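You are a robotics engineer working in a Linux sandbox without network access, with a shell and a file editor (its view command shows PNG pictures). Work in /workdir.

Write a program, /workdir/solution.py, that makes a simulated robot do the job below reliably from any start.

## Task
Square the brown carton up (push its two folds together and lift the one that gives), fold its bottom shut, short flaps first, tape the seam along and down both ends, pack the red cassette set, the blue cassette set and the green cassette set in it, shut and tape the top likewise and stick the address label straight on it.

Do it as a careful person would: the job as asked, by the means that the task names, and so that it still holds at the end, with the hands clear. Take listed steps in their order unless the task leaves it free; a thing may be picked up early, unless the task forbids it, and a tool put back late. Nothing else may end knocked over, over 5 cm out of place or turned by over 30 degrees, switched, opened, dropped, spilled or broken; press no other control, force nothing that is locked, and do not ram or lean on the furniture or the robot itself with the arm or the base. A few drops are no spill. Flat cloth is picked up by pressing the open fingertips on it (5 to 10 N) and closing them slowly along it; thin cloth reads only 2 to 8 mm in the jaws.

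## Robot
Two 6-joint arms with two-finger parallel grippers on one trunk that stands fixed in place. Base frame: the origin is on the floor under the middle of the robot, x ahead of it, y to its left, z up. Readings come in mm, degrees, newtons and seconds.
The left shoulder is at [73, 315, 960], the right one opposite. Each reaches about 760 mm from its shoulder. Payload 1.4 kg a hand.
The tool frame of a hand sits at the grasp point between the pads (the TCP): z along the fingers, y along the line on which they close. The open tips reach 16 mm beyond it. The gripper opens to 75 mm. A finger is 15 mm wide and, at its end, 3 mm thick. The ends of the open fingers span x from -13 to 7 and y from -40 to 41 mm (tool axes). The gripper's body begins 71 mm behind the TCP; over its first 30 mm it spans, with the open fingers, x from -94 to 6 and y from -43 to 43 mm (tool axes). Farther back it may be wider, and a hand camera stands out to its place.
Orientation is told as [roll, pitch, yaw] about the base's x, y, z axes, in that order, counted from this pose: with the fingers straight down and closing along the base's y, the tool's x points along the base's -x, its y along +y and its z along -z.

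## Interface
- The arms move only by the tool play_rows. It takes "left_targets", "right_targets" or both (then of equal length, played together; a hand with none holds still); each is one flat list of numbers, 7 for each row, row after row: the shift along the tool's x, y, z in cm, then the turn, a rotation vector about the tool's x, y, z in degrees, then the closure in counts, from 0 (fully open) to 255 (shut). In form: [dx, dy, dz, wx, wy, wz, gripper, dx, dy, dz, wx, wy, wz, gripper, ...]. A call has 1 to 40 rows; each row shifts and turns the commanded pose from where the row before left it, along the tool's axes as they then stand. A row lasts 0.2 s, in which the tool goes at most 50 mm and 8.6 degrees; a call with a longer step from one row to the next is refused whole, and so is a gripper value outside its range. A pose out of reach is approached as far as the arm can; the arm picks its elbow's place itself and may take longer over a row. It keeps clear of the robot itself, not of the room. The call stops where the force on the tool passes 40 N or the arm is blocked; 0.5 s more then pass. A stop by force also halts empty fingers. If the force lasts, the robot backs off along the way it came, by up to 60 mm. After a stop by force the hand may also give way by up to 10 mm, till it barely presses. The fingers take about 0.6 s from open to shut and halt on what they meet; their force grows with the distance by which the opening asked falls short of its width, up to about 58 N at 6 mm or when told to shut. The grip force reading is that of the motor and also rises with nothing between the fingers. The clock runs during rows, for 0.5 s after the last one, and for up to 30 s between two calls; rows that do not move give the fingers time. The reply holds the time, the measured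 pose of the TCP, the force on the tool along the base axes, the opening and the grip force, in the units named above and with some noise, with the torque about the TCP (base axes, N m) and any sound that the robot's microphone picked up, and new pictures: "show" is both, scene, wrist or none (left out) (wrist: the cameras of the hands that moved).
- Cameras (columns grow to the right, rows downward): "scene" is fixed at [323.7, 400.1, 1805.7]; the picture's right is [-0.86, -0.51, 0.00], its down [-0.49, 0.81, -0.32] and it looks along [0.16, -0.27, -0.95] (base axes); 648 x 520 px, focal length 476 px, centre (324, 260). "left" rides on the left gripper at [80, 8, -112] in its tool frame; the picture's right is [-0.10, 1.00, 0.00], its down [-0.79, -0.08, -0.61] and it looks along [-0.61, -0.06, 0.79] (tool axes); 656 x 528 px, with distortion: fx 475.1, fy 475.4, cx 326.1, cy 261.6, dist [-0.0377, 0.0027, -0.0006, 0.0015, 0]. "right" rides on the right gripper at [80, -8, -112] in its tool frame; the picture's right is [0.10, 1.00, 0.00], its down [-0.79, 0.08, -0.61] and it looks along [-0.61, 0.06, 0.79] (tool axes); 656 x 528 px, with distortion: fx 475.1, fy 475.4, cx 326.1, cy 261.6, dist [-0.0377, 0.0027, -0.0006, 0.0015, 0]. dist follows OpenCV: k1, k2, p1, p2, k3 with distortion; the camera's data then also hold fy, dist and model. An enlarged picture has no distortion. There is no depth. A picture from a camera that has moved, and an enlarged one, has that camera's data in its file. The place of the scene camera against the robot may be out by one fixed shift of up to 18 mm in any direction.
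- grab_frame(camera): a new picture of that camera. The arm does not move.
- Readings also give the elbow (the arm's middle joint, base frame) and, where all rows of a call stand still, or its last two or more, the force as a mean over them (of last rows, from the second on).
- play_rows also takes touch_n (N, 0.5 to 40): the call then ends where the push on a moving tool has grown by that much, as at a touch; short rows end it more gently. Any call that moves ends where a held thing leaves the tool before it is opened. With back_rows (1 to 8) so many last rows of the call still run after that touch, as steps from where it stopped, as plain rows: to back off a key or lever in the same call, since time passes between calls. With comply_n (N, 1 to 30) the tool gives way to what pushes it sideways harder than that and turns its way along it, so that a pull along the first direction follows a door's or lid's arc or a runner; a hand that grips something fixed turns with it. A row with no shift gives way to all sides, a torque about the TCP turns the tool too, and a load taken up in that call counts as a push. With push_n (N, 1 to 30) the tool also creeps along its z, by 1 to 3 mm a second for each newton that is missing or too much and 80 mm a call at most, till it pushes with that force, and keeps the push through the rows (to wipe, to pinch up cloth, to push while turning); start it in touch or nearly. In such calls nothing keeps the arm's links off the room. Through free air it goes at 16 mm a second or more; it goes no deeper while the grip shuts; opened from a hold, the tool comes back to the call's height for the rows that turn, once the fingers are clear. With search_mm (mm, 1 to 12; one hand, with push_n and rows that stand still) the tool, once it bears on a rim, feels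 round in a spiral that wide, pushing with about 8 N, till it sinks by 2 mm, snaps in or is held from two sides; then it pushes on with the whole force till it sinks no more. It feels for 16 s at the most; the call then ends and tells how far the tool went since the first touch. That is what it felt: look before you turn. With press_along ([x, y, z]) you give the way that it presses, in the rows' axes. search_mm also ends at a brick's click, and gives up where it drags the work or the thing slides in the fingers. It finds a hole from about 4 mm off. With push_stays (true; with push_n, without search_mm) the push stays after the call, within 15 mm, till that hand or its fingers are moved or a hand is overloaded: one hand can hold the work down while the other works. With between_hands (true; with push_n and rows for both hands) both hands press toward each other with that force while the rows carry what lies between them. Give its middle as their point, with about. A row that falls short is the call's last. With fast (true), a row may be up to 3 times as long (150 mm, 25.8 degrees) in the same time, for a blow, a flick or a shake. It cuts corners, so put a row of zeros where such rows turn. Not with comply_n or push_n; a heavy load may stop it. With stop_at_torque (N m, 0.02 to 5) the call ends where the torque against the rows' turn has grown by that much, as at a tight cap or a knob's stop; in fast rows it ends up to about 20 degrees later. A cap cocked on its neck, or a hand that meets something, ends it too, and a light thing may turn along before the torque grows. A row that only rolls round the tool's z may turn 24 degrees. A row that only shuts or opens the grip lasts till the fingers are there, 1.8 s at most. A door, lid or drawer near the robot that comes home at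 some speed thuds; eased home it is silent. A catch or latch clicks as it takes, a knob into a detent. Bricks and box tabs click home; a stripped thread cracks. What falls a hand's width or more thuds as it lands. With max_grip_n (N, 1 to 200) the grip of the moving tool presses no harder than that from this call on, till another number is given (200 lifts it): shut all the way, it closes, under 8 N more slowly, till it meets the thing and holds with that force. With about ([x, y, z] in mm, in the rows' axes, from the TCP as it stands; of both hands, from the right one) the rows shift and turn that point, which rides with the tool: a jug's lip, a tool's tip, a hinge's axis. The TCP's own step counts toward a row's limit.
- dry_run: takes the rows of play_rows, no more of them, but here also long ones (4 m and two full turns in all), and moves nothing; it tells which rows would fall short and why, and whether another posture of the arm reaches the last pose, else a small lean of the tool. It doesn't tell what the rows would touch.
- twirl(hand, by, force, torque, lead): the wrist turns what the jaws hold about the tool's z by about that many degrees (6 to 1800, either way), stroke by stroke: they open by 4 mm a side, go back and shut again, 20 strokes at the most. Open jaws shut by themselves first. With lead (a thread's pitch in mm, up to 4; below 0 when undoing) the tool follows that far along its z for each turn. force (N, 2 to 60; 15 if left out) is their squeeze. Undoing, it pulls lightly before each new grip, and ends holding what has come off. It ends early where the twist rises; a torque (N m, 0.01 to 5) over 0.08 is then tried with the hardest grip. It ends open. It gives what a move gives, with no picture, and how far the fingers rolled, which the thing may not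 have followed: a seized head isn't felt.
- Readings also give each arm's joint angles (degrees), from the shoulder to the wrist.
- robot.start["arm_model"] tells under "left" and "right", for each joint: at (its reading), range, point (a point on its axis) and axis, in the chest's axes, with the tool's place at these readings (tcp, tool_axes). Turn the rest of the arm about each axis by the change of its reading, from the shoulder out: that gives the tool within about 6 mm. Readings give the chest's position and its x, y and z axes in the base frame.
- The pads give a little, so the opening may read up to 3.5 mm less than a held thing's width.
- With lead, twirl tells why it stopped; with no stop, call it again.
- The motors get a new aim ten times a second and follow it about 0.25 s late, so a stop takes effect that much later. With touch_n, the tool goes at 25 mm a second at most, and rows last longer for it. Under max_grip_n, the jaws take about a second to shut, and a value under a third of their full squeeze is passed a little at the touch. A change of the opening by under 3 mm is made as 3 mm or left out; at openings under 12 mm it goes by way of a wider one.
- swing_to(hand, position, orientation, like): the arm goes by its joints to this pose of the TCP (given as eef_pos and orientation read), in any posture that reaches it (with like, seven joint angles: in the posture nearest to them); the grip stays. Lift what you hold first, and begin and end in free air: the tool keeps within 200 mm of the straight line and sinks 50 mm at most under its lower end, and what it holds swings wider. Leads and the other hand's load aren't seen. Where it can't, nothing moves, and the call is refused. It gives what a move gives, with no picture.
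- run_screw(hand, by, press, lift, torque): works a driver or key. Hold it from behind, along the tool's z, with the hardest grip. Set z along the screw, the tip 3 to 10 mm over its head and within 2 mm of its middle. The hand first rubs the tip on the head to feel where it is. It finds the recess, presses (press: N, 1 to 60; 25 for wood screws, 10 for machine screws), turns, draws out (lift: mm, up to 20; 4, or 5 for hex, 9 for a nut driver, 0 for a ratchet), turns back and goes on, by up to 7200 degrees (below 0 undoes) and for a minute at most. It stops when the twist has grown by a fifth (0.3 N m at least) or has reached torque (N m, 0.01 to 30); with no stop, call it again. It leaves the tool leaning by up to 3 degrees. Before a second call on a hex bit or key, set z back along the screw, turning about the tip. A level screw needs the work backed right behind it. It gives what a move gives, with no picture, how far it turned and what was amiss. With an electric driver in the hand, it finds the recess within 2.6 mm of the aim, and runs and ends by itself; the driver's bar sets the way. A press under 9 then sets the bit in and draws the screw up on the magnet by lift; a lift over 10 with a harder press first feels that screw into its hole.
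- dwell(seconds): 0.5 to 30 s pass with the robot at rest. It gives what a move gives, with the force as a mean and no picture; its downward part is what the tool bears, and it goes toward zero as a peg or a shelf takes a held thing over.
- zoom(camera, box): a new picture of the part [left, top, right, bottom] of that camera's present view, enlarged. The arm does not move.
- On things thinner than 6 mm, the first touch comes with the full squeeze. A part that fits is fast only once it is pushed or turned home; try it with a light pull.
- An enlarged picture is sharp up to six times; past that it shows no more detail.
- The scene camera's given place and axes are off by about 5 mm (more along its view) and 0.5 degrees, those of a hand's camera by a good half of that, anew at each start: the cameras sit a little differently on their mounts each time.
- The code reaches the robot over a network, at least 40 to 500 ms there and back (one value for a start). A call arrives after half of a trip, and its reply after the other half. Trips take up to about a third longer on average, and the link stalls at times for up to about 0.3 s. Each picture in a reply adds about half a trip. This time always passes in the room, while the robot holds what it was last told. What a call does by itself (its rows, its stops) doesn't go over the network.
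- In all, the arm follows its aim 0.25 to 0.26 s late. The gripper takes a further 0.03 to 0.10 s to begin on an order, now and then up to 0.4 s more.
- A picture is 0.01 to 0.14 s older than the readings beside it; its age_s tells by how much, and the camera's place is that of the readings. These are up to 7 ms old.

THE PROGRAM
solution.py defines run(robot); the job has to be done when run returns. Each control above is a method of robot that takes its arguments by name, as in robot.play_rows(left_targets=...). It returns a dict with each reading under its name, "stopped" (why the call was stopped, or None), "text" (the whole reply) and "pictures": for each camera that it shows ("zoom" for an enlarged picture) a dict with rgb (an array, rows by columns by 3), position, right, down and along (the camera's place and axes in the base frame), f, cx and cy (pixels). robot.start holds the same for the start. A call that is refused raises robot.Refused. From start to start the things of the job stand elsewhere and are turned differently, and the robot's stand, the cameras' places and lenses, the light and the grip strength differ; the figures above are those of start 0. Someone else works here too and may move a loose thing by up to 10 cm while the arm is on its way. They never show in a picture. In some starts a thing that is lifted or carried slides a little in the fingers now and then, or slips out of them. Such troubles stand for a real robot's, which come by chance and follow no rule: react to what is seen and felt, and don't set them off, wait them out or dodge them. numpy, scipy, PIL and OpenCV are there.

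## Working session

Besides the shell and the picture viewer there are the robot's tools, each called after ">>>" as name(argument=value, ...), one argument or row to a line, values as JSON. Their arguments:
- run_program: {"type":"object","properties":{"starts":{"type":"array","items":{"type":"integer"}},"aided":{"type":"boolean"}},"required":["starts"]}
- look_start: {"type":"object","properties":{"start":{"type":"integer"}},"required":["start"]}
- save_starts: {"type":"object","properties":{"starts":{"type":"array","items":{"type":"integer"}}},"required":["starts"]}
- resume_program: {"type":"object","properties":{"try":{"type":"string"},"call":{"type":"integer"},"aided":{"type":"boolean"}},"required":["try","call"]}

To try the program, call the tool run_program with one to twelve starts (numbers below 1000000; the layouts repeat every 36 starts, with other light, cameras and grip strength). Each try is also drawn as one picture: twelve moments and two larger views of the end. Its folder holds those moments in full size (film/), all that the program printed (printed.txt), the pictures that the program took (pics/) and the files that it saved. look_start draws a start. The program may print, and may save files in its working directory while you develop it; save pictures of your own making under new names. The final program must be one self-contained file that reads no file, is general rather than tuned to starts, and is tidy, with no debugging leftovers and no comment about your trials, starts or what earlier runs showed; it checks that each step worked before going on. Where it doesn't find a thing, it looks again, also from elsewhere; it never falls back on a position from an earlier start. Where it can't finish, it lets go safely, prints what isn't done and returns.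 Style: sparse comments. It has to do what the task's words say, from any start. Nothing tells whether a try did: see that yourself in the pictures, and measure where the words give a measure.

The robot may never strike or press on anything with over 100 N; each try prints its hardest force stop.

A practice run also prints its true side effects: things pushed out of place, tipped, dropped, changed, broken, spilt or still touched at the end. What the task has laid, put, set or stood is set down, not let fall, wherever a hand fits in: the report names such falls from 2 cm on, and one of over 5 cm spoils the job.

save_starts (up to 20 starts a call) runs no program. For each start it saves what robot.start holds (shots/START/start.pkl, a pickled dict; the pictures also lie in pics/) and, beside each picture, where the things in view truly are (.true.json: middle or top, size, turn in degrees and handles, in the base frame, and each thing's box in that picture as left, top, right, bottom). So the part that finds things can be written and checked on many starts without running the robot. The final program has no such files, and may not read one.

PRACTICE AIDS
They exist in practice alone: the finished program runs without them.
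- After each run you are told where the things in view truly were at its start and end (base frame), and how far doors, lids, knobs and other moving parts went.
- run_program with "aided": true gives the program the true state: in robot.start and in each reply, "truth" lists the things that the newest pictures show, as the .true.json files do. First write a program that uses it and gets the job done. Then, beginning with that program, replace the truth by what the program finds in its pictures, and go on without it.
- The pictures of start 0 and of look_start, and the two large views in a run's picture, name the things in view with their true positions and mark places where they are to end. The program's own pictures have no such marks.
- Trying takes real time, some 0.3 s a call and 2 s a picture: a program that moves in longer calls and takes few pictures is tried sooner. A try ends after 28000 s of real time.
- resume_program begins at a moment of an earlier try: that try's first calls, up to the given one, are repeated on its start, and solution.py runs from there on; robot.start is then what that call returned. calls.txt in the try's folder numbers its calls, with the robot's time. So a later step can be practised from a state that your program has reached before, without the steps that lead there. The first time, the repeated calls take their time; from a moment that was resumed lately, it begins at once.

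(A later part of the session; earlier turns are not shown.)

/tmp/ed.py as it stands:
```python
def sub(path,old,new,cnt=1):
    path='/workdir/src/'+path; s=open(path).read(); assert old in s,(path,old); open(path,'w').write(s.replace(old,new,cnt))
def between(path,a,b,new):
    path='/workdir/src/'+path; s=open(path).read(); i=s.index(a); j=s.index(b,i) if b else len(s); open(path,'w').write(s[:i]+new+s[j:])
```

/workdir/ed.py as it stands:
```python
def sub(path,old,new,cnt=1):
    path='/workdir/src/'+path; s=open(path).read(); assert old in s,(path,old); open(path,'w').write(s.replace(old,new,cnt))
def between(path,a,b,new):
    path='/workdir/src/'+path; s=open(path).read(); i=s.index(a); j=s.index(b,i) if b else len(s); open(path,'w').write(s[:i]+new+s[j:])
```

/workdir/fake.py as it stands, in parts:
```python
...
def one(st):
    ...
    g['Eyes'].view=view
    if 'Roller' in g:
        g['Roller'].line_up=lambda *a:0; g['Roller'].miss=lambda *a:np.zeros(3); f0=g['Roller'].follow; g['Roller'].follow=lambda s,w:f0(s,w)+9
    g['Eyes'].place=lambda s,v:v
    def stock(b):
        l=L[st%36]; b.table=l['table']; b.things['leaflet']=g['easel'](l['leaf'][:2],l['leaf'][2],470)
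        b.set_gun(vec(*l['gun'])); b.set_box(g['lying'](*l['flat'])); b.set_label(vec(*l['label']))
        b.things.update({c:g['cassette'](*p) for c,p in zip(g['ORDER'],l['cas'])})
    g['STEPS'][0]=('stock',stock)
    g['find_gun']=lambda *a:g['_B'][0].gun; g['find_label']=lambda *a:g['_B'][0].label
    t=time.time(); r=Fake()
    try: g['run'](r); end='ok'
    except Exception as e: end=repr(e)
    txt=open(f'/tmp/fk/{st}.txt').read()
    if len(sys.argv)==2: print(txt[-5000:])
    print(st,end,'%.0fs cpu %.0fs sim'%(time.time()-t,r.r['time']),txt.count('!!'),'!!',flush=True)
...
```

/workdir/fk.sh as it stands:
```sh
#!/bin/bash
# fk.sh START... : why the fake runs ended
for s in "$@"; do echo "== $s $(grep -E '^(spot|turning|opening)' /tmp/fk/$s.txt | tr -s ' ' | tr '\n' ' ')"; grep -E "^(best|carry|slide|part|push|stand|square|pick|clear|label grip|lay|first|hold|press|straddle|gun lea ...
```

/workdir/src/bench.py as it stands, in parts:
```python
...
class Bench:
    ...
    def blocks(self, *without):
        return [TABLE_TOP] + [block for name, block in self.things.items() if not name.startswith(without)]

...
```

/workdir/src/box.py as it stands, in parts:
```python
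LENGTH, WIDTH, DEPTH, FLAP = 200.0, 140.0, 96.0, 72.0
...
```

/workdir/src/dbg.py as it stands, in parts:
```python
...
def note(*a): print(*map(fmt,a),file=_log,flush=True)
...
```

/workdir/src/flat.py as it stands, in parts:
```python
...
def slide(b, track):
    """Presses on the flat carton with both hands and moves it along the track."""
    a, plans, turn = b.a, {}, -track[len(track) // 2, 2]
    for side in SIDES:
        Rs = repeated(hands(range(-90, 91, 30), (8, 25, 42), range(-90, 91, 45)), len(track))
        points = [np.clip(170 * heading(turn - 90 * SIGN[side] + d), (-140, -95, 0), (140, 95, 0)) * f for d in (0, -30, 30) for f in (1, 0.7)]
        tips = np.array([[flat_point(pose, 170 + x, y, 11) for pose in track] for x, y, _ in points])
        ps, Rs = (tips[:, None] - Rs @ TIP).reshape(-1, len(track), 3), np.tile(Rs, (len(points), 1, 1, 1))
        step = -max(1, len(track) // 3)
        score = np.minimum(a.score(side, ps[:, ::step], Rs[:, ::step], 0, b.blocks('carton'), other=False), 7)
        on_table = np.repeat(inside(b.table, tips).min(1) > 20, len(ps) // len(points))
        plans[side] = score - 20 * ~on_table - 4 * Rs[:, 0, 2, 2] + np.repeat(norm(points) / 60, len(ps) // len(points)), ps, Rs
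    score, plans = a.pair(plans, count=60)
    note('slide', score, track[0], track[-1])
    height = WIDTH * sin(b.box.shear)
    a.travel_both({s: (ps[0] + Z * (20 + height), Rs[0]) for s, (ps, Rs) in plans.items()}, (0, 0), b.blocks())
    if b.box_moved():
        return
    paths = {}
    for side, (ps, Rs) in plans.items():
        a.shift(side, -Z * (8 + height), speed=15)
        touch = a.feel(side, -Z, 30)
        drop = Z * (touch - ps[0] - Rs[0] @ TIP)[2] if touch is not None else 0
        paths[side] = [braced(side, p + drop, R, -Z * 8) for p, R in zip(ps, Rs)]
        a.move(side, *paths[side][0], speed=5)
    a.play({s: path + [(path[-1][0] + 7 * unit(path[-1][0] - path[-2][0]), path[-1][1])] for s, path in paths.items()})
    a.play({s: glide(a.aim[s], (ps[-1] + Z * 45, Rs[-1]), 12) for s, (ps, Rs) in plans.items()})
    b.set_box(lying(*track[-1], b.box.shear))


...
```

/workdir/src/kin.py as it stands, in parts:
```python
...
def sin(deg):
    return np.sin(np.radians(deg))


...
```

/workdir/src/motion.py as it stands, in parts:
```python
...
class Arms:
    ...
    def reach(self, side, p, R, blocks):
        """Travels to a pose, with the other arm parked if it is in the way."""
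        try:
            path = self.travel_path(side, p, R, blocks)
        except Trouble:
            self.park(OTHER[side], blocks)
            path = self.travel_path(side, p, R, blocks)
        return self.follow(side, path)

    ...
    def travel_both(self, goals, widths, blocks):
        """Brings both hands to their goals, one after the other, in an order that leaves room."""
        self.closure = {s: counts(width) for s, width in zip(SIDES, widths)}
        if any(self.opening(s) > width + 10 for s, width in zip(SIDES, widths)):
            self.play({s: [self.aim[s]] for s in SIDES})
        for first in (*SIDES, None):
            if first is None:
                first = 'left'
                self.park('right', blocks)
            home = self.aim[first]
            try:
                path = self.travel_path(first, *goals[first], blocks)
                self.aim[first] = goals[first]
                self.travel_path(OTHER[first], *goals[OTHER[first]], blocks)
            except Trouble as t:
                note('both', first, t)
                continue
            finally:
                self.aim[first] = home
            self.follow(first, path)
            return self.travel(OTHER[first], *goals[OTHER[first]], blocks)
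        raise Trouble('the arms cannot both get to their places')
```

```bash
cd /workdir; sed -i "s/g\['STEPS'\]\[0\]=('stock',stock)/g['STEPS']=(('stock',stock),*g['STEPS'][1:]); g['glance']=lambda b:None/" fake.py; OMP_NUM_THREADS=1 python3 fake.py 2 | tail -22 | cut -c1-200; grep both /tmp/fk/2.txt | head
```

```text
both left the right arm cannot get to its place
both right the right arm cannot get to its place
both left the right arm cannot get to its place
Traceback (most recent call last):
  File "/workdir/solution.py", line 2817, in run
    if FAKE: step(b); continue
             ~~~~^^^
  File "/workdir/solution.py", line 1697, in make_room
    bring_carton(b)
    ~~~~~~~~~~~~^^^
  File "/workdir/solution.py", line 1604, in bring_carton
    slide(b, track[np.abs(track[:, 2] - track[0, 2]) <= 62])
    ~~~~~^^^^^^^^^^^^^^^^^^^^^^^^^^^^^^^^^^^^^^^^^^^^^^^^^^^
  File "/workdir/solution.py", line 1557, in slide
    a.travel_both({s: (ps[0] + Z * (20 + height), Rs[0]) for s, (ps, Rs) in plans.items()}, (0, 0), b.blocks())
    ~~~~~~~~~~~~~^^^^^^^^^^^^^^^^^^^^^^^^^^^^^^^^^^^^^^^^^^^^^^^^^^^^^^^^^^^^^^^^^^^^^^^^^^^^^^^^^^^^^^^^^^^^^^
  File "/workdir/solution.py", line 1038, in travel_both
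    raise Trouble('the arms cannot both get to their places')
Trouble: the arms cannot both get to their places


2 Trouble('the arms cannot both get to their places') 40s cpu 40s sim 0 !!
both left the right arm cannot get to its place
both right the right arm cannot get to its place
both left the right arm cannot get to its place
    a.travel_both({s: (ps[0] + Z * (20 + height), Rs[0]) for s, (ps, Rs) in plans.items()}, (0, 0), b.blocks())
  File "/workdir/solution.py", line 1038, in travel_both
    raise Trouble('the arms cannot both get to their places')
Trouble: the arms cannot both get to their places
```

```bash
cd /workdir; cat > /tmp/e.py <<'E'
from ed import *
sub('flat.py', """        step = -max(1, len(track) // 3)
        score = np.minimum(a.score(side, ps[:, ::step], Rs[:, ::step], 0, b.blocks('carton'), other=False), 7)
""", """        checked = np.linspace(0, len(track) - 1, 4).astype(int)[[0, 0, 1, 2, 3]]
        score = np.minimum(a.score(side, ps[:, checked] + np.outer((20 + height, 0, 0, 0, 0), Z), Rs[:, checked], 0, b.blocks('carton'), other=False), 7)
""")
sub('flat.py', """    a, plans, turn = b.a, {}, -track[len(track) // 2, 2]
""", """    a, plans, turn, height = b.a, {}, -track[len(track) // 2, 2], WIDTH * sin(b.box.shear)
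""")
sub('flat.py', """    height = WIDTH * sin(b.box.shear)
    a.travel_both""", """    a.travel_both""")
sub('motion.py', """            except Trouble as t:
                note('both', first, t)
""", """            except Trouble:
""")
E
python3 /tmp/e.py; ./mk3.sh 12 -; OMP_NUM_THREADS=1 timeout 570 python3 fake.py 2 20 30 31 32 33 34 35
```

```text
20 ok 66s cpu 771s sim 1 !!
2 ok 97s cpu 820s sim 2 !!
30 Trouble('the right arm cannot get to its place') 80s cpu 751s sim 1 !!
31 ok 68s cpu 770s sim 1 !!
32 ok 80s cpu 750s sim 2 !!
33 Trouble('the arms cannot both get to their places') 70s cpu 168s sim 0 !!
35 ok 69s cpu 786s sim 1 !!
34 ok 122s cpu 780s sim 2 !!
```

```bash
cd /workdir; cat > ends.sh <<'E'
#!/bin/bash
# ends.sh RUN : last step and troubles of each start of a run
cd /workdir; for d in $(ls -d runs/$1* | sort -V); do echo "${d#*start}: $(grep '^>>' $d/log.txt | tail -1 | cut -c4-) | $(grep -E '^(DONE|GAVE UP)' $d/log.txt) | stops $(grep -c '^STOP' $d/log.txt) | $(grep checkpoint $d/log.txt | tail -1 | cut -d' ' -f4-)"; awk '/^>>/{s=$2} /^TROUBLE/{print "      ["s"] "$0}' $d/log.txt | cut -c1-200; grep -A30 'Traceback\|File "sol' $d/log.txt | grep -E 'Error' | cut -c1-200; done
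E
N=5 ./fk.sh 30 33
```

```text
== 30 spot 8 [485. -30. -35.] turning (435 40 7) 5 opening [460. 135. -90.] 7 spot 7.4 [485. -50. -30.] 
best 3
carry 5.4 [473.  -22.  789.2] [468.2 -10.8 789.2] ([ 0.1  -0.97 -0.22] [ 0.12  0.97 -0.22])
best 3
carry 4.9 [468.2 -10.8 789.2] [465.   -3.3 789.2] ([ 0.25 -0.94 -0.22] [-0.03  0.97 -0.22])
label grip (60 15 1) -1.3
travel_path run stick_label peel_label reach travel_path 
== 33 spot 8 [470. -10. -35.] turning (435 40 7) 5 opening [480. 160. -90.] 7 
push 12.0 ([ 0.1  -0.31 -0.95] [ 0.31  0.   -0.95])
>> 4 stand it up
stand 9.0 left [396.   90.  901.9] [ 0.53 -0.77 -0.37]
>> 5 square it
square -0.5 56.0 140.0
run square travel_both 
```

>>> run_program(
  starts=[12,13,14,15,16,17,18,19,20,21,22,23],
  aided=true,
)

```text
start 12: the program ran to its end; ended at 1735 s after 1175 calls; force stops 0; side effects: none; picture: runs/077_start12/film.png
truly, at the start (base frame, mm): brown carton middle [365.0, -26.0, 742.0], turned -50.0 degrees; cassette set middle [515.0, 198.0, 776.0], turned 36.0 degrees; brown carton inside top [333.0, -53.0, 813.0], turned -50.0 degrees; cassette set middle [485.0, 329.0, 776.0], turned 64.0 degrees; cassette set middle [365.0, 204.0, 776.0], turned 5.0 degrees; address label middle [290.0, -374.0, 815.0], turned -99.0 degrees; brown carton left bottom flap middle [284.0, -54.0, 748.0], turned to 0.0 degrees (shut 90.0, open 0.0); brown carton front bottom flap middle [301.0, -80.0, 742.0], turned to 0.0 degrees (shut 90.0, open 0.0); brown carton left top flap middle [407.0, 48.0, 748.0], turned to 0.0 degrees (shut 90.0, open 0.0); brown carton left wall middle [346.0, -3.0, 748.0], turned to 2.0 degrees (shut 90.0, open 0.0); brown carton front top flap middle [429.0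, 28.0, 742.0], turned to 0.0 degrees (shut 90.0, open 0.0); brown carton back bottom flap middle [391.0, -187.0, 751.0], turned to 0.0 degrees (shut 90.0, open 0.0); brown carton back wall middle [455.0, -133.0, 751.0], turned to 178.0 degrees (shut 90.0, open 0.0); label feeder middle [315.0, -378.0, 777.0], turned -99.0 degrees; brown carton back top flap middle [519.0, -79.0, 751.0], turned to 0.0 degrees (shut 90.0, open 0.0)
truly, at the end (base frame, mm): brown carton middle [460.0, -127.0, 790.0], turned 161.0 degrees; cassette set middle [435.0, -39.0, 783.0], turned -108.0 degrees; address label middle [293.0, -375.0, 815.0], turned -99.0 degrees; label feeder middle [316.0, -379.0, 777.0], turned -99.0 degrees; red tape gun middle [520.0, -398.0, 769.0], turned -85.0 degrees
truly, parts that move: brown carton left bottom flap turns from 90 (shut) to 0 (open) degrees: 0 at the start, -1.5 to 97.8 on the way, 89.7 at the end; brown carton front bottom flap turns from 90 (shut) to 0 (open) degrees: 0 at the start, -0.2 to 90.3 on the way, 90 at the end; brown carton left top flap turns from 90 (shut) to 0 (open) degrees: 0 at the start, -0.1 to 94.7 on the way, 89.9 at the end; brown carton left wall turns from 90 (shut) to 0 (open) degrees: 2 at the start, 2 to 120.2 on the way, 89.9 at the end; brown carton front top flap turns from 90 (shut) to 0 (open) degrees: 0 at the start, -1.2 to 90.3 on the way, 90.2 at the end; brown carton back bottom flap turns from 90 (shut) to 0 (open) degrees: 0 at the start, -12.9 to 90.1 on the way, 90 at the end; brown carton back wall turns from 90 (shut) to 0 (open) degrees: 178 at the start, 59.8 to 178 on the way, 90.1 at the end; brown carton back top flap turns from 90 (shut) to 0 (open) degrees: 0 at the start, 0 to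 90.3 on the way, 90.2 at the end

start 13: the program ran to its end; ended at 1441 s after 883 calls; force stops 0; side effects: none; picture: runs/077_start13/film.png
truly, at the start (base frame, mm): brown carton middle [487.0, 71.0, 742.0], turned -88.0 degrees; cassette set middle [334.0, 405.0, 776.0], turned -81.0 degrees; brown carton inside top [444.0, 70.0, 813.0], turned -88.0 degrees; cassette set middle [346.0, 212.0, 776.0], turned 174.0 degrees; cassette set middle [508.0, 344.0, 776.0], turned -116.0 degrees; address label middle [305.0, -424.0, 815.0], turned -71.0 degrees; brown carton back bottom flap middle [408.0, -72.0, 751.0], turned to 0.0 degrees (shut 90.0, open 0.0); brown carton front bottom flap middle [403.0, 68.0, 742.0], turned to 0.0 degrees (shut 90.0, open 0.0); brown carton left bottom flap middle [406.0, 98.0, 748.0], turned to 0.0 degrees (shut 90.0, open 0.0); brown carton back wall middle [492.0, -68.0, 751.0], turned to 178.0 degrees (shut 90.0, open 0.0); brown carton left wall middle [485.0, 102.0, 748.0], turned to 2.0 degrees (shut 90.0, open 0.0); brown carton back top flap middle [576.0, -65.0, 751.0], turned to 0.0 degrees (shut 90.0, open 0.0); brown carton front top flap middle [570.0, 75.0, 742.0], turned to 0.0 degrees (shut 90.0, open 0.0); brown carton left top flap middle [565.0, 105.0, 748.0], turned to 0.0 degrees (shut 90.0, open 0.0); label feeder middle [330.0, -416.0, 777.0], turned -71.0 degrees
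truly, at the end (base frame, mm): brown carton middle [479.0, -98.0, 790.0], turned -176.0 degrees; address label middle [482.0, -53.0, 840.0], turned -85.0 degrees; brown carton back top flap middle [465.0, 9.0, 838.0], turned to 90.1 degrees (shut 90.0, open 0.0); brown carton right top flap middle [405.0, -31.0, 834.0], turned to 89.8 degrees (shut 90.0, open 0.0); brown carton front top flap middle [476.0, -63.0, 838.0], turned to 90.1 degrees (shut 90.0, open 0.0); brown carton left top flap middle [537.0, -23.0, 834.0], turned to 89.8 degrees (shut 90.0, open 0.0); brown carton back wall middle [462.0, 45.0, 790.0], turned to 92.3 degrees (shut 90.0, open 0.0); brown carton right wall middle [369.0, -34.0, 790.0], turned to 87.7 degrees (shut 90.0, open 0.0); label feeder middle [330.0, -416.0, 777.0], turned -71.0 degrees; brown carton left wall middle [572.0, -19.0, 790.0], turned to 87.7 degrees (shut 90.0, open 0.0); brown carton right bottom flap middle [405.0, -31.0, 745.0], turned to 89.7 degrees (shut 90.0, open 0.0); red tape gun middle [528.0, -456.0, 769.0], turned -97.0 degrees; leaflet middle [754.0, -14.0, 873.0], turned -98.0 degrees
truly, parts that move: brown carton back bottom flap turns from 90 (shut) to 0 (open) degrees: 0 at the start, -14.3 to 90.3 on the way, 90 at the end; brown carton front bottom flap turns from 90 (shut) to 0 (open) degrees: 0 at the start, -2 to 90.3 on the way, 90 at the end; brown carton left bottom flap turns from 90 (shut) to 0 (open) degrees: 0 at the start, -1.5 to 99 on the way, 89.7 at the end; brown carton back wall turns from 90 (shut) to 0 (open) degrees: 178 at the start, 60.7 to 178 on the way, 92.3 at the end; brown carton left wall turns from 90 (shut) to 0 (open) degrees: 2 at the start, 2 to 119.3 on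 the way, 87.7 at the end; brown carton back top flap turns from 90 (shut) to 0 (open) degrees: 0 at the start, -0.6 to 90.2 on the way, 90.1 at the end; brown carton front top flap turns from 90 (shut) to 0 (open) degrees: 0 at the start, -1.2 to 90.3 on the way, 90.1 at the end; brown carton left top flap turns from 90 (shut) to 0 (open) degrees: 0 at the start, -1.3 to 98.7 on the way, 89.8 at the end

start 14: the program ran to its end; ended at 1308 s after 804 calls; force stops 0; side effects: none; picture: runs/077_start14/film.png
truly, at the start (base frame, mm): brown carton middle [506.0, 40.0, 742.0], turned -93.0 degrees; cassette set middle [473.0, 209.0, 776.0], turned 176.0 degrees; brown carton inside top [464.0, 42.0, 813.0], turned -93.0 degrees; cassette set middle [449.0, 292.0, 776.0], turned 26.0 degrees; cassette set middle [668.0, 323.0, 776.0], turned 89.0 degrees; address label middle [460.0, -263.0, 815.0], turned -101.0 degrees; brown carton back bottom flap middle [415.0, -95.0, 751.0], turned to 0.0 degrees (shut 90.0, open 0.0); brown carton right bottom flap middle [417.0, -125.0, 744.0], turned to -0.0 degrees (shut 90.0, open 0.0); brown carton front bottom flap middle [422.0, 45.0, 742.0], turned to 0.0 degrees (shut 90.0, open 0.0); brown carton left bottom flap middle [428.0, 74.0, 748.0], turned to 0.0 degrees (shut 90.0, open 0.0); brown carton back wall middle [498.0, -100.0, 751.0], turned to 178.0 degrees (shut 90.0, open 0.0); brown carton left wall middle [508.0, 70.0, 748.0], turned to 2.0 degrees (shut 90.0, open 0.0); label feeder middle [486.0, -268.0, 777.0], turned -101.0 degrees; brown carton back top flap middle [582.0, -104.0, 751.0], turned to 0.0 degrees (shut 90.0, open 0.0); brown carton front top flap middle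 [590.0, 36.0, 742.0], turned to 0.0 degrees (shut 90.0, open 0.0); brown carton left top flap middle [587.0, 66.0, 748.0], turned to 0.0 degrees (shut 90.0, open 0.0)
truly, at the end (base frame, mm): brown carton middle [541.0, 24.0, 790.0], turned -33.0 degrees; address label middle [495.0, -63.0, 840.0], turned -122.0 degrees; brown carton left top flap middle [447.0, -1.0, 834.0], turned to 89.9 degrees (shut 90.0, open 0.0); brown carton back top flap middle [484.0, -68.0, 838.0], turned to 90.2 degrees (shut 90.0, open 0.0); brown carton front top flap middle [522.0, -6.0, 838.0], turned to 90.2 degrees (shut 90.0, open 0.0); brown carton left wall middle [417.0, 18.0, 790.0], turned to 89.3 degrees (shut 90.0, open 0.0); brown carton right top flap middle [558.0, -73.0, 834.0], turned to 89.9 degrees (shut 90.0, open 0.0); brown carton back wall middle [465.0, -98.0, 790.0], turned to 90.7 degrees (shut 90.0, open 0.0); brown carton right wall middle [588.0, -92.0, 790.0], turned to 89.3 degrees (shut 90.0, open 0.0); label feeder middle [486.0, -268.0, 777.0], turned -101.0 degrees
truly, parts that move: brown carton back bottom flap turns from 90 (shut) to 0 (open) degrees: 0 at the start, -16.3 to 90.3 on the way, 90 at the end; brown carton right bottom flap turns from 90 (shut) to 0 (open) degrees: -0 at the start, -1.5 to 101 on the way, 89.8 at the end; brown carton front bottom flap turns from 90 (shut) to 0 (open) degrees: 0 at the start, -0.2 to 90.3 on the way, 90 at the end; brown carton left bottom flap turns from 90 (shut) to 0 (open) degrees: 0 at the start, 0 to 96.7 on the way, 89.7 at the end; brown carton back wall turns from 90 (shut) to 0 (open) degrees: 178 at the start, 61.4 to 178 on the way, 90.7 at the end; brown carton left wall turns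 from 90 (shut) to 0 (open) degrees: 2 at the start, 2 to 118.6 on the way, 89.3 at the end; brown carton back top flap turns from 90 (shut) to 0 (open) degrees: 0 at the start, 0 to 90.3 on the way, 90.2 at the end; brown carton front top flap turns from 90 (shut) to 0 (open) degrees: 0 at the start, -0.3 to 90.3 on the way, 90.2 at the end

start 15: the program ran to its end; ended at 553 s after 294 calls; force stops 0; side effects: none; picture: runs/077_start15/film.png
truly, at the start (base frame, mm): brown carton middle [415.0, 150.0, 742.0], turned -90.0 degrees; cassette set middle [420.0, 315.0, 776.0], turned 2.0 degrees; brown carton inside top [373.0, 150.0, 813.0], turned -90.0 degrees; cassette set middle [340.0, 389.0, 776.0], turned -14.0 degrees; cassette set middle [378.0, 522.0, 776.0], turned 9.0 degrees; address label middle [355.0, -230.0, 815.0], turned -90.0 degrees; label feeder middle [381.0, -230.0, 777.0], turned -90.0 degrees; brown carton left bottom flap middle [335.0, 180.0, 748.0], turned to 0.0 degrees (shut 90.0, open 0.0); red tape gun middle [557.0, -254.0, 769.0], turned -85.0 degrees; brown carton left wall middle [415.0, 180.0, 748.0], turned to 2.0 degrees (shut 90.0, open 0.0); brown carton front bottom flap middle [331.0, 150.0, 742.0], turned to 0.0 degrees (shut 90.0, open 0.0); brown carton left top flap middle [495.0, 180.0, 748.0], turned to 0.0 degrees (shut 90.0, open 0.0); brown carton front top flap middle [499.0, 150.0, 742.0], turned to 0.0 degrees (shut 90.0, open 0.0); brown carton right wall middle [415.0, -20.0, 744.0], turned to 2.0 degrees (shut 90.0, open 0.0); brown carton back bottom flap middle [331.0, 10.0, 751.0], turned to 0.0 degrees (shut 90.0, open 0.0); brown carton back wall middle [415.0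, 10.0, 751.0], turned to 178.0 degrees (shut 90.0, open 0.0)
truly, at the end (base frame, mm): brown carton middle [420.0, 11.0, 859.0], turned -31.0 degrees; cassette set middle [483.0, 557.0, 776.0], turned 120.0 degrees; brown carton inside top [457.0, 72.0, 901.0], turned -31.0 degrees; cassette set middle [302.0, 399.0, 776.0], turned 60.0 degrees; cassette set middle [378.0, 522.0, 776.0], turned 9.0 degrees; address label middle [355.0, -230.0, 815.0], turned -90.0 degrees; label feeder middle [381.0, -230.0, 777.0], turned -90.0 degrees; brown carton left bottom flap middle [396.0, 99.0, 939.0], turned to 0.3 degrees (shut 90.0, open 0.0)
truly, parts that move: brown carton left bottom flap turns from 90 (shut) to 0 (open) degrees: 0 at the start, 0 to 0.4 on the way, 0.3 at the end; brown carton left wall turns from 90 (shut) to 0 (open) degrees: 2 at the start, 2 to 121 on the way, 59.7 at the end; brown carton front bottom flap turns from 90 (shut) to 0 (open) degrees: 0 at the start, 0 to 0.3 on the way, 0.3 at the end; brown carton left top flap turns from 90 (shut) to 0 (open) degrees: 0 at the start, -1.1 to 0.2 on the way, -1.1 at the end; brown carton front top flap turns from 90 (shut) to 0 (open) degrees: 0 at the start, 0 to 1.5 on the way, 1.5 at the end; brown carton right wall turns from 90 (shut) to 0 (open) degrees: 2 at the start, 2 to 121 on the way, 59.7 at the end; brown carton back bottom flap turns from 90 (shut) to 0 (open) degrees: 0 at the start, -11.6 to 0.8 on the way, 0.8 at the end; brown carton back wall turns from 90 (shut) to 0 (open) degrees: 178 at the start, 59 to 178 on the way, 120.3 at the end

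start 16: the program ran to its end; ended at 1430 s after 893 calls; force stops 0; side effects: none; picture: runs/077_start16/film.png
truly, at the start (base frame, mm): brown carton middle [400.0, 91.0, 742.0], turned -59.0 degrees; cassette set middle [430.0, 268.0, 776.0], turned 174.0 degrees; brown carton inside top [364.0, 69.0, 813.0], turned -59.0 degrees; cassette set middle [462.0, 382.0, 776.0], turned -8.0 degrees; cassette set middle [597.0, 387.0, 776.0], turned 89.0 degrees; address label middle [385.0, -329.0, 815.0], turned -61.0 degrees; brown carton front bottom flap middle [328.0, 47.0, 742.0], turned to 0.0 degrees (shut 90.0, open 0.0); brown carton left bottom flap middle [316.0, 75.0, 748.0], turned to 0.0 degrees (shut 90.0, open 0.0); brown carton back bottom flap middle [400.0, -73.0, 751.0], turned to 0.0 degrees (shut 90.0, open 0.0); brown carton left wall middle [384.0, 116.0, 748.0], turned to 2.0 degrees (shut 90.0, open 0.0); brown carton right bottom flap middle [419.0, -96.0, 744.0], turned to -0.0 degrees (shut 90.0, open 0.0); brown carton back wall middle [472.0, -29.0, 751.0], turned to 178.0 degrees (shut 90.0, open 0.0); brown carton left top flap middle [453.0, 158.0, 748.0], turned to 0.0 degrees (shut 90.0, open 0.0); brown carton front top flap middle [471.0, 134.0, 742.0], turned to 0.0 degrees (shut 90.0, open 0.0); brown carton back top flap middle [544.0, 14.0, 751.0], turned to 0.0 degrees (shut 90.0, open 0.0); label feeder middle [408.0, -316.0, 777.0], turned -61.0 degrees
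truly, at the end (base frame, mm): brown carton middle [524.0, 80.0, 790.0], turned -20.0 degrees; cassette set middle [551.0, -6.0, 783.0], turned 71.0 degrees; cassette set middle [506.0, 12.0, 779.0], turned -110.0 degrees; address label middle [385.0, -329.0, 815.0], turned -61.0 degrees; label feeder middle [408.0, -316.0, 777.0], turned -61.0 degrees
truly, parts that move: brown carton front bottom flap turns from 90 (shut) to 0 (open) degrees: 0 at the start, -0.5 to 90.3 on the way, 90 at the end; brown carton left bottom flap turns from 90 (shut) to 0 (open) degrees: 0 at the start, -0.2 to 95.9 on the way, 89.7 at the end; brown carton back bottom flap turns from 90 (shut) to 0 (open) degrees: 0 at the start, -14.1 to 90.3 on the way, 90 at the end; brown carton left wall turns from 90 (shut) to 0 (open) degrees: 2 at the start, 2 to 119.8 on the way, 89.6 at the end; brown carton right bottom flap turns from 90 (shut) to 0 (open) degrees: -0 at the start, -0.1 to 98.3 on the way, 89.7 at the end; brown carton back wall turns from 90 (shut) to 0 (open) degrees: 178 at the start, 60.2 to 178 on the way, 90.4 at the end; brown carton left top flap turns from 90 (shut) to 0 (open) degrees: 0 at the start, 0 to 101 on the way, 86.9 at the end; brown carton front top flap turns from 90 (shut) to 0 (open) degrees: 0 at the start, 0 to 90.3 on the way, 49.7 at the end

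start 17: the program ran to its end; ended at 1245 s after 673 calls; force stops 4, the hardest at 42 N; side effects: none; picture: runs/077_start17/film.png
truly, at the start (base frame, mm): brown carton middle [452.0, 169.0, 742.0], turned -89.0 degrees; cassette set middle [557.0, 363.0, 776.0], turned 79.0 degrees; brown carton inside top [409.0, 169.0, 813.0], turned -89.0 degrees; cassette set middle [423.0, 397.0, 776.0], turned -167.0 degrees; cassette set middle [551.0, 512.0, 776.0], turned 145.0 degrees; address label middle [455.0, -230.0, 815.0], turned -90.0 degrees; brown carton back bottom flap middle [369.0, 29.0, 751.0], turned to 0.0 degrees (shut 90.0, open 0.0); brown carton back wall middle [453.0, 30.0, 751.0], turned to 178.0 degrees (shut 90.0, open 0.0); brown carton front bottom flap middle [368.0, 169.0, 742.0], turned to 0.0 degrees (shut 90.0, open 0.0); brown carton left bottom flap middle [371.0, 199.0, 748.0], turned to 0.0 degrees (shut 90.0, open 0.0); brown carton left wall middle [451.0, 200.0, 748.0], turned to 2.0 degrees (shut 90.0, open 0.0); brown carton back top flap middle [537.0, 30.0, 751.0], turned to 0.0 degrees (shut 90.0, open 0.0); brown carton front top flap middle [535.0, 170.0, 742.0], turned to 0.0 degrees (shut 90.0, open 0.0); brown carton left top flap middle [531.0, 200.0, 748.0], turned to 0.0 degrees (shut 90.0, open 0.0); label feeder middle [481.0, -230.0, 777.0], turned -90.0 degrees
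truly, at the end (base frame, mm): brown carton middle [519.0, 54.0, 790.0], turned -18.0 degrees; cassette set middle [552.0, -32.0, 785.0], turned -108.0 degrees; cassette set middle [510.0, -18.0, 783.0], turned 72.0 degrees; cassette set middle [484.0, -3.0, 812.0], turned 52.0 degrees; address label middle [455.0, -230.0, 815.0], turned -90.0 degrees; label feeder middle [481.0, -230.0, 777.0], turned -90.0 degrees
truly, parts that move: brown carton back bottom flap turns from 90 (shut) to 0 (open) degrees: 0 at the start, -14.1 to 90.3 on the way, 89.9 at the end; brown carton back wall turns from 90 (shut) to 0 (open) degrees: 178 at the start, 60.9 to 178 on the way, 90.4 at the end; brown carton front bottom flap turns from 90 (shut) to 0 (open) degrees: 0 at the start, -1.4 to 90.3 on the way, 89.9 at the end; brown carton left bottom flap turns from 90 (shut) to 0 (open) degrees: 0 at the start, 0 to 99.1 on the way, 89.7 at the end; brown carton left wall turns from 90 (shut) to 0 (open) degrees: 2 at the start, 2 to 119.1 on the way, 89.6 at the end; brown carton back top flap turns from 90 (shut) to 0 (open) degrees: 0 at the start, -0.4 to 73 on the way, 38.5 at the end; brown carton front top flap turns from 90 (shut) to 0 (open) degrees: 0 at the start, -1.5 to 58.5 on the way, 32.4 at the end; brown carton left top flap turns from 90 (shut) to 0 (open) degrees: 0 at the start, 0 to 98 on the way, 85 at the end

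start 18: the program ran to its end; ended at 950 s after 579 calls; force stops 0; side effects: none; picture: runs/077_start18/film.png
truly, at the start (base frame, mm): brown carton middle [468.0, -88.0, 742.0], turned -84.0 degrees; cassette set middle [522.0, 87.0, 776.0], turned 174.0 degrees; brown carton inside top [426.0, -92.0, 813.0], turned -84.0 degrees; cassette set middle [561.0, 179.0, 776.0], turned -25.0 degrees; cassette set middle [573.0, 341.0, 776.0], turned -50.0 degrees; address label middle [422.0, -420.0, 815.0], turned -75.0 degrees; brown carton front bottom flap middle [384.0, -96.0, 742.0], turned to 0.0 degrees (shut 90.0, open 0.0); brown carton left bottom flap middle [385.0, -66.0, 748.0], turned to 0.0 degrees (shut 90.0, open 0.0); brown carton back bottom flap middle [398.0, -235.0, 751.0], turned to 0.0 degrees (shut 90.0, open 0.0); brown carton left wall middle [465.0, -58.0, 748.0], turned to 2.0 degrees (shut 90.0, open 0.0); brown carton back wall middle [482.0, -227.0, 751.0], turned to 178.0 degrees (shut 90.0, open 0.0); brown carton left top flap middle [544.0, -50.0, 748.0], turned to 0.0 degrees (shut 90.0, open 0.0); brown carton front top flap middle [551.0, -80.0, 742.0], turned to 0.0 degrees (shut 90.0, open 0.0); brown carton back top flap middle [565.0, -219.0, 751.0], turned to 0.0 degrees (shut 90.0, open 0.0); label feeder middle [447.0, -413.0, 777.0], turned -75.0 degrees
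truly, at the end (base frame, mm): brown carton middle [435.0, -62.0, 790.0], turned 178.0 degrees; cassette set middle [523.0, 499.0, 758.0], turned -180.0 degrees; brown carton inside top [438.0, 10.0, 748.0], turned 178.0 degrees; cassette set middle [366.0, 362.0, 776.0], turned -90.0 degrees; cassette set middle [618.0, 447.0, 778.0], turned 16.0 degrees; address label middle [422.0, -420.0, 815.0], turned -75.0 degrees; label feeder middle [447.0, -413.0, 777.0], turned -75.0 degrees
truly, parts that move: brown carton front bottom flap turns from 90 (shut) to 0 (open) degrees: 0 at the start, 0 to 90.4 on the way, 90.2 at the end; brown carton left bottom flap turns from 90 (shut) to 0 (open) degrees: 0 at the start, -1.5 to 103.3 on the way, 89.8 at the end; brown carton back bottom flap turns from 90 (shut) to 0 (open) degrees: 0 at the start, -15.4 to 90.3 on the way, 90.2 at the end; brown carton left wall turns from 90 (shut) to 0 (open) degrees: 2 at the start, 2 to 119.1 on the way, 87.7 at the end; brown carton back wall turns from 90 (shut) to 0 (open) degrees: 178 at the start, 60.9 to 178 on the way, 92.3 at the end; brown carton left top flap turns from 90 (shut) to 0 (open) degrees: 0 at the start, 0 to 0 on the way, 0 at the end; brown carton front top flap turns from 90 (shut) to 0 (open) degrees: 0 at the start, 0 to 1.5 on the way, 0.7 at the end; brown carton back top flap turns from 90 (shut) to 0 (open) degrees: 0 at the start, 0 to 2.9 on the way, 0.6 at the end

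start 19: the program ran to its end; ended at 537 s after 315 calls; force stops 0; side effects: none; picture: runs/077_start19/film.png
truly, at the start (base frame, mm): brown carton middle [430.0, 36.0, 742.0], turned -121.0 degrees; cassette set middle [380.0, 225.0, 776.0], turned -14.0 degrees; brown carton inside top [394.0, 58.0, 813.0], turned -121.0 degrees; cassette set middle [346.0, 319.0, 776.0], turned 178.0 degrees; cassette set middle [474.0, 342.0, 776.0], turned -128.0 degrees; address label middle [370.0, -348.0, 815.0], turned -95.0 degrees; label feeder middle [396.0, -350.0, 777.0], turned -95.0 degrees; brown carton left bottom flap middle [377.0, 103.0, 748.0], turned to 0.0 degrees (shut 90.0, open 0.0); brown carton front bottom flap middle [358.0, 80.0, 742.0], turned to 0.0 degrees (shut 90.0, open 0.0); brown carton left wall middle [446.0, 62.0, 748.0], turned to 2.0 degrees (shut 90.0, open 0.0); red tape gun middle [548.0, -354.0, 769.0], turned -90.0 degrees; brown carton right top flap middle [410.0, -151.0, 744.0], turned to -0.0 degrees (shut 90.0, open 0.0); brown carton back bottom flap middle [285.0, -40.0, 751.0], turned to 0.0 degrees (shut 90.0, open 0.0); brown carton right wall middle [341.0, -109.0, 744.0], turned to 2.0 degrees (shut 90.0, open 0.0); brown carton back top flap middle [429.0, -127.0, 751.0], turned to 0.0 degrees (shut 90.0, open 0.0); brown carton left top flap middle [514.0, 20.0, 748.0], turned to 0.0 degrees (shut 90.0, open 0.0)
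truly, at the end (base frame, mm): brown carton middle [437.0, 48.0, 859.0], turned -50.0 degrees; cassette set middle [422.0, 462.0, 776.0], turned 0.0 degrees; brown carton inside top [493.0, 94.0, 901.0], turned -50.0 degrees; cassette set middle [301.0, 380.0, 776.0], turned -150.0 degrees; cassette set middle [578.0, 443.0, 776.0], turned 150.0 degrees; address label middle [370.0, -348.0, 815.0], turned -95.0 degrees; label feeder middle [396.0, -350.0, 777.0], turned -95.0 degrees; brown carton left bottom flap middle [445.0, 128.0, 939.0], turned to 0.3 degrees (shut 90.0, open 0.0); red tape gun middle [548.0, -354.0, 769.0], turned -90.0 degrees
truly, parts that move: brown carton left bottom flap turns from 90 (shut) to 0 (open) degrees: 0 at the start, 0 to 0.5 on the way, 0.3 at the end; brown carton front bottom flap turns from 90 (shut) to 0 (open) degrees: 0 at the start, 0 to 0.3 on the way, 0 at the end; brown carton left wall turns from 90 (shut) to 0 (open) degrees: 2 at the start, 2 to 119 on the way, 50.1 at the end; brown carton right top flap turns from 90 (shut) to 0 (open) degrees: -0 at the start, -0.1 to 1.2 on the way, 0.7 at the end; brown carton back bottom flap turns from 90 (shut) to 0 (open) degrees: 0 at the start, -18.4 to 0.1 on the way, -3.4 at the end; brown carton right wall turns from 90 (shut) to 0 (open) degrees: 2 at the start, 2 to 119 on the way, 50.1 at the end; brown carton back top flap turns from 90 (shut) to 0 (open) degrees: 0 at the start, 0 to 0.6 on the way, 0.2 at the end; brown carton left top flap turns from 90 (shut) to 0 (open) degrees: 0 at the start, -1.3 to 0 on the way, -1.3 at the end

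start 20: the program ran to its end; ended at 1293 s after 760 calls; force stops 0; side effects: none; picture: runs/077_start20/film.png
truly, at the start (base frame, mm): brown carton middle [442.0, 92.0, 742.0], turned -95.0 degrees; cassette set middle [628.0, 250.0, 776.0], turned -145.0 degrees; brown carton inside top [400.0, 95.0, 813.0], turned -95.0 degrees; cassette set middle [464.0, 300.0, 776.0], turned 72.0 degrees; cassette set middle [499.0, 453.0, 776.0], turned 58.0 degrees; address label middle [389.0, -288.0, 815.0], turned -98.0 degrees; brown carton back bottom flap middle [347.0, -41.0, 751.0], turned to 0.0 degrees (shut 90.0, open 0.0); brown carton front bottom flap middle [359.0, 99.0, 742.0], turned to 0.0 degrees (shut 90.0, open 0.0); brown carton back wall middle [431.0, -47.0, 751.0], turned to 178.0 degrees (shut 90.0, open 0.0); brown carton left bottom flap middle [365.0, 128.0, 748.0], turned to 0.0 degrees (shut 90.0, open 0.0); brown carton left wall middle [445.0, 122.0, 748.0], turned to 2.0 degrees (shut 90.0, open 0.0); brown carton back top flap middle [515.0, -54.0, 751.0], turned to 0.0 degrees (shut 90.0, open 0.0); brown carton left top flap middle [524.0, 116.0, 748.0], turned to 0.0 degrees (shut 90.0, open 0.0); brown carton front top flap middle [526.0, 85.0, 742.0], turned to 0.0 degrees (shut 90.0, open 0.0); label feeder middle [415.0, -291.0, 777.0], turned -98.0 degrees
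truly, at the end (base frame, mm): brown carton middle [425.0, 21.0, 790.0], turned 178.0 degrees; cassette set middle [478.0, 91.0, 783.0], turned 88.0 degrees; cassette set middle [426.0, 95.0, 780.0], turned -91.0 degrees; cassette set middle [536.0, 338.0, 758.0], turned -66.0 degrees; address label middle [389.0, -288.0, 815.0], turned -98.0 degrees; label feeder middle [415.0, -291.0, 777.0], turned -98.0 degrees; brown carton back top flap middle [428.0, 164.0, 874.0], turned to 0.7 degrees (shut 90.0, open 0.0); brown carton right top flap middle [325.0, 95.0, 870.0], turned to 0.7 degrees (shut 90.0, open 0.0)
truly, parts that move: brown carton back bottom flap turns from 90 (shut) to 0 (open) degrees: 0 at the start, -12.8 to 90.3 on the way, 90.1 at the end; brown carton front bottom flap turns from 90 (shut) to 0 (open) degrees: 0 at the start, -0.1 to 90.3 on the way, 90.1 at the end; brown carton back wall turns from 90 (shut) to 0 (open) degrees: 178 at the start, 62.7 to 178 on the way, 90.8 at the end; brown carton left bottom flap turns from 90 (shut) to 0 (open) degrees: 0 at the start, -1.5 to 99.9 on the way, 89.8 at the end; brown carton left wall turns from 90 (shut) to 0 (open) degrees: 2 at the start, 2 to 117.3 on the way, 89.2 at the end; brown carton back top flap turns from 90 (shut) to 0 (open) degrees: 0 at the start, 0 to 1.8 on the way, 0.7 at the end; brown carton left top flap turns from 90 (shut) to 0 (open) degrees: 0 at the start, 0 to 0 on the way, -0 at the end; brown carton front top flap turns from 90 (shut) to 0 (open) degrees: 0 at the start, 0 to 4 on the way, 0.6 at the end

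start 21: the program ran to its end; ended at 520 s after 307 calls; force stops 0; side effects: none; picture: runs/077_start21/film.png
truly, at the start (base frame, mm): brown carton middle [444.0, 7.0, 742.0], turned -114.0 degrees; cassette set middle [482.0, 385.0, 776.0], turned 165.0 degrees; brown carton inside top [406.0, 24.0, 813.0], turned -114.0 degrees; cassette set middle [401.0, 276.0, 776.0], turned -82.0 degrees; cassette set middle [508.0, 199.0, 776.0], turned -7.0 degrees; address label middle [378.0, -369.0, 815.0], turned -91.0 degrees; brown carton back bottom flap middle [310.0, -86.0, 751.0], turned to 0.0 degrees (shut 90.0, open 0.0); brown carton left bottom flap middle [384.0, 67.0, 748.0], turned to 0.0 degrees (shut 90.0, open 0.0); brown carton back wall middle [386.0, -121.0, 751.0], turned to 178.0 degrees (shut 90.0, open 0.0); brown carton front bottom flap middle [368.0, 41.0, 742.0], turned to 0.0 degrees (shut 90.0, open 0.0); brown carton left wall middle [457.0, 34.0, 748.0], turned to 2.0 degrees (shut 90.0, open 0.0); brown carton back top flap middle [462.0, -156.0, 751.0], turned to 0.0 degrees (shut 90.0, open 0.0); brown carton front top flap middle [520.0, -28.0, 742.0], turned to 0.0 degrees (shut 90.0, open 0.0); brown carton left top flap middle [529.0, 1.0, 748.0], turned to 0.0 degrees (shut 90.0, open 0.0); label feeder middle [404.0, -370.0, 777.0], turned -91.0 degrees
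truly, at the end (base frame, mm): brown carton middle [412.0, -54.0, 859.0], turned -41.0 degrees; cassette set middle [594.0, 399.0, 776.0], turned 150.0 degrees; brown carton inside top [458.0, 0.0, 901.0], turned -41.0 degrees; cassette set middle [310.0, 356.0, 776.0], turned -90.0 degrees; cassette set middle [430.0, 379.0, 776.0], turned 31.0 degrees; address label middle [378.0, -369.0, 815.0], turned -91.0 degrees; label feeder middle [404.0, -370.0, 777.0], turned -91.0 degrees
truly, parts that move: brown carton back bottom flap turns from 90 (shut) to 0 (open) degrees: 0 at the start, -14.2 to 0.6 on the way, -0.9 at the end; brown carton left bottom flap turns from 90 (shut) to 0 (open) degrees: 0 at the start, 0 to 0.5 on the way, 0.4 at the end; brown carton back wall turns from 90 (shut) to 0 (open) degrees: 178 at the start, 62.8 to 178 on the way, 126.7 at the end; brown carton front bottom flap turns from 90 (shut) to 0 (open) degrees: 0 at the start, -0.1 to 0 on the way, 0 at the end; brown carton left wall turns from 90 (shut) to 0 (open) degrees: 2 at the start, 2 to 117.2 on the way, 53.3 at the end; brown carton back top flap turns from 90 (shut) to 0 (open) degrees: 0 at the start, 0 to 0.6 on the way, 0.5 at the end; brown carton front top flap turns from 90 (shut) to 0 (open) degrees: 0 at the start, 0 to 4 on the way, 1.2 at the end; brown carton left top flap turns from 90 (shut) to 0 (open) degrees: 0 at the start, 0 to 0 on the way, 0 at the end

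start 22: the program ran to its end; ended at 1337 s after 812 calls; force stops 0; side effects: none; picture: runs/077_start22/film.png
truly, at the start (base frame, mm): cassette set middle [366.0, 229.0, 776.0], turned 177.0 degrees; brown carton inside top [373.0, 50.0, 813.0], turned -90.0 degrees; cassette set middle [506.0, 328.0, 776.0], turned 38.0 degrees; cassette set middle [396.0, 439.0, 776.0], turned 82.0 degrees; address label middle [355.0, -330.0, 815.0], turned -90.0 degrees; label feeder middle [381.0, -330.0, 777.0], turned -90.0 degrees; red tape gun middle [557.0, -354.0, 769.0], turned -85.0 degrees; brown carton right bottom flap middle [335.0, -120.0, 744.0], turned to -0.0 degrees (shut 90.0, open 0.0); brown carton right wall middle [415.0, -120.0, 744.0], turned to 2.0 degrees (shut 90.0, open 0.0); brown carton back bottom flap middle [331.0, -90.0, 751.0], turned to 0.0 degrees (shut 90.0, open 0.0); brown carton back wall middle [415.0, -90.0, 751.0], turned to 178.0 degrees (shut 90.0, open 0.0); brown carton right top flap middle [495.0, -120.0, 744.0], turned to -0.0 degrees (shut 90.0, open 0.0); brown carton back top flap middle [499.0, -90.0, 751.0], turned to 0.0 degrees (shut 90.0, open 0.0)
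truly, at the end (base frame, mm): brown carton middle [480.0, -104.0, 790.0], turned 145.0 degrees; address label middle [513.0, -69.0, 840.0], turned -125.0 degrees; brown carton right top flap middle [466.0, -6.0, 834.0], turned to 89.9 degrees (shut 90.0, open 0.0); brown carton back top flap middle [539.0, -14.0, 838.0], turned to 90.2 degrees (shut 90.0, open 0.0); brown carton front top flap middle [501.0, -75.0, 838.0], turned to 90.2 degrees (shut 90.0, open 0.0); brown carton right wall middle [437.0, 14.0, 790.0], turned to 88.4 degrees (shut 90.0, open 0.0); brown carton left top flap middle [573.0, -83.0, 834.0], turned to 89.9 degrees (shut 90.0, open 0.0); brown carton back wall middle [560.0, 15.0, 790.0], turned to 91.6 degrees (shut 90.0, open 0.0); brown carton right bottom flap middle [466.0, -6.0, 745.0], turned to 89.7 degrees (shut 90.0, open 0.0); brown carton left wall middle [603.0, -103.0, 790.0], turned to 88.4 degrees (shut 90.0, open 0.0); label feeder middle [381.0, -330.0, 777.0], turned -90.0 degrees; leaflet middle [799.0, -20.0, 873.0], turned -90.0 degrees; red tape gun middle [554.0, -347.0, 769.0], turned -83.0 degrees
truly, parts that move: brown carton right bottom flap turns from 90 (shut) to 0 (open) degrees: -0 at the start, -0.1 to 98.2 on the way, 89.7 at the end; brown carton right wall turns from 90 (shut) to 0 (open) degrees: 2 at the start, 2 to 117.6 on the way, 88.4 at the end; brown carton back bottom flap turns from 90 (shut) to 0 (open) degrees: 0 at the start, -16 to 90.3 on the way, 90 at the end; brown carton back wall turns from 90 (shut) to 0 (open) degrees: 178 at the start, 62.4 to 178 on the way, 91.6 at the end; brown carton right top flap turns from 90 (shut) to 0 (open) degrees: -0 at the start, -2.5 to 99.6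 on the way, 89.9 at the end; brown carton back top flap turns from 90 (shut) to 0 (open) degrees: 0 at the start, -1.2 to 90.3 on the way, 90.2 at the end; brown carton left top flap turns from 90 (shut) to 0 (open) degrees: 0 at the start, 0 to 98.1 on the way, 89.9 at the end; brown carton front top flap turns from 90 (shut) to 0 (open) degrees: 0 at the start, -0.2 to 90.3 on the way, 90.2 at the end

start 23: the program ran to its end; ended at 1561 s after 794 calls; force stops 0; side effects: none; picture: runs/077_start23/film.png
truly, at the start (base frame, mm): brown carton middle [453.0, 59.0, 742.0], turned -101.0 degrees; cassette set middle [423.0, 223.0, 776.0], turned 14.0 degrees; brown carton inside top [411.0, 67.0, 813.0], turned -101.0 degrees; cassette set middle [599.0, 237.0, 776.0], turned 95.0 degrees; cassette set middle [470.0, 366.0, 776.0], turned -107.0 degrees; address label middle [398.0, -306.0, 815.0], turned -90.0 degrees; label feeder middle [424.0, -307.0, 777.0], turned -90.0 degrees; brown carton left bottom flap middle [380.0, 104.0, 748.0], turned to 0.0 degrees (shut 90.0, open 0.0); brown carton front bottom flap middle [370.0, 75.0, 742.0], turned to 0.0 degrees (shut 90.0, open 0.0); brown carton left wall middle [458.0, 89.0, 748.0], turned to 2.0 degrees (shut 90.0, open 0.0); brown carton back bottom flap middle [344.0, -62.0, 751.0], turned to 0.0 degrees (shut 90.0, open 0.0); brown carton left top flap middle [537.0, 74.0, 748.0], turned to 0.0 degrees (shut 90.0, open 0.0); red tape gun middle [594.0, -343.0, 769.0], turned -80.0 degrees; brown carton right bottom flap middle [342.0, -93.0, 744.0], turned to -0.0 degrees (shut 90.0, open 0.0); brown carton back wall middle [426.0, -78.0, 751.0], turned to 178.0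 degrees (shut 90.0, open 0.0); brown carton front top flap middle [535.0, 43.0, 742.0], turned to 0.0 degrees (shut 90.0, open 0.0)
truly, at the end (base frame, mm): brown carton middle [493.0, -92.0, 790.0], turned 150.0 degrees; address label middle [521.0, -52.0, 840.0], turned -120.0 degrees; brown carton right top flap middle [471.0, 4.0, 834.0], turned to 89.9 degrees (shut 90.0, open 0.0); brown carton back top flap middle [546.0, 2.0, 838.0], turned to 90.2 degrees (shut 90.0, open 0.0); brown carton front top flap middle [511.0, -61.0, 838.0], turned to 90.2 degrees (shut 90.0, open 0.0); brown carton right wall middle [440.0, 22.0, 790.0], turned to 89.7 degrees (shut 90.0, open 0.0); brown carton left top flap middle [586.0, -63.0, 834.0], turned to 89.9 degrees (shut 90.0, open 0.0); brown carton back wall middle [564.0, 33.0, 790.0], turned to 90.3 degrees (shut 90.0, open 0.0); brown carton right bottom flap middle [471.0, 4.0, 745.0], turned to 89.7 degrees (shut 90.0, open 0.0); brown carton left wall middle [617.0, -81.0, 790.0], turned to 89.7 degrees (shut 90.0, open 0.0); label feeder middle [424.0, -307.0, 777.0], turned -90.0 degrees
truly, parts that move: brown carton left bottom flap turns from 90 (shut) to 0 (open) degrees: 0 at the start, -1.5 to 100.3 on the way, 89.7 at the end; brown carton front bottom flap turns from 90 (shut) to 0 (open) degrees: 0 at the start, -0.8 to 90.4 on the way, 90 at the end; brown carton left wall turns from 90 (shut) to 0 (open) degrees: 2 at the start, 2 to 119.5 on the way, 89.7 at the end; brown carton back bottom flap turns from 90 (shut) to 0 (open) degrees: 0 at the start, -14.4 to 90.3 on the way, 90 at the end; brown carton left top flap turns from 90 (shut) to 0 (open) degrees: 0 at the start, -0.1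 to 97.6 on the way, 89.9 at the end; brown carton right bottom flap turns from 90 (shut) to 0 (open) degrees: -0 at the start, -0.1 to 99 on the way, 89.7 at the end; brown carton back wall turns from 90 (shut) to 0 (open) degrees: 178 at the start, 60.5 to 178 on the way, 90.3 at the end; brown carton front top flap turns from 90 (shut) to 0 (open) degrees: 0 at the start, 0 to 90.3 on the way, 90.2 at the end
```

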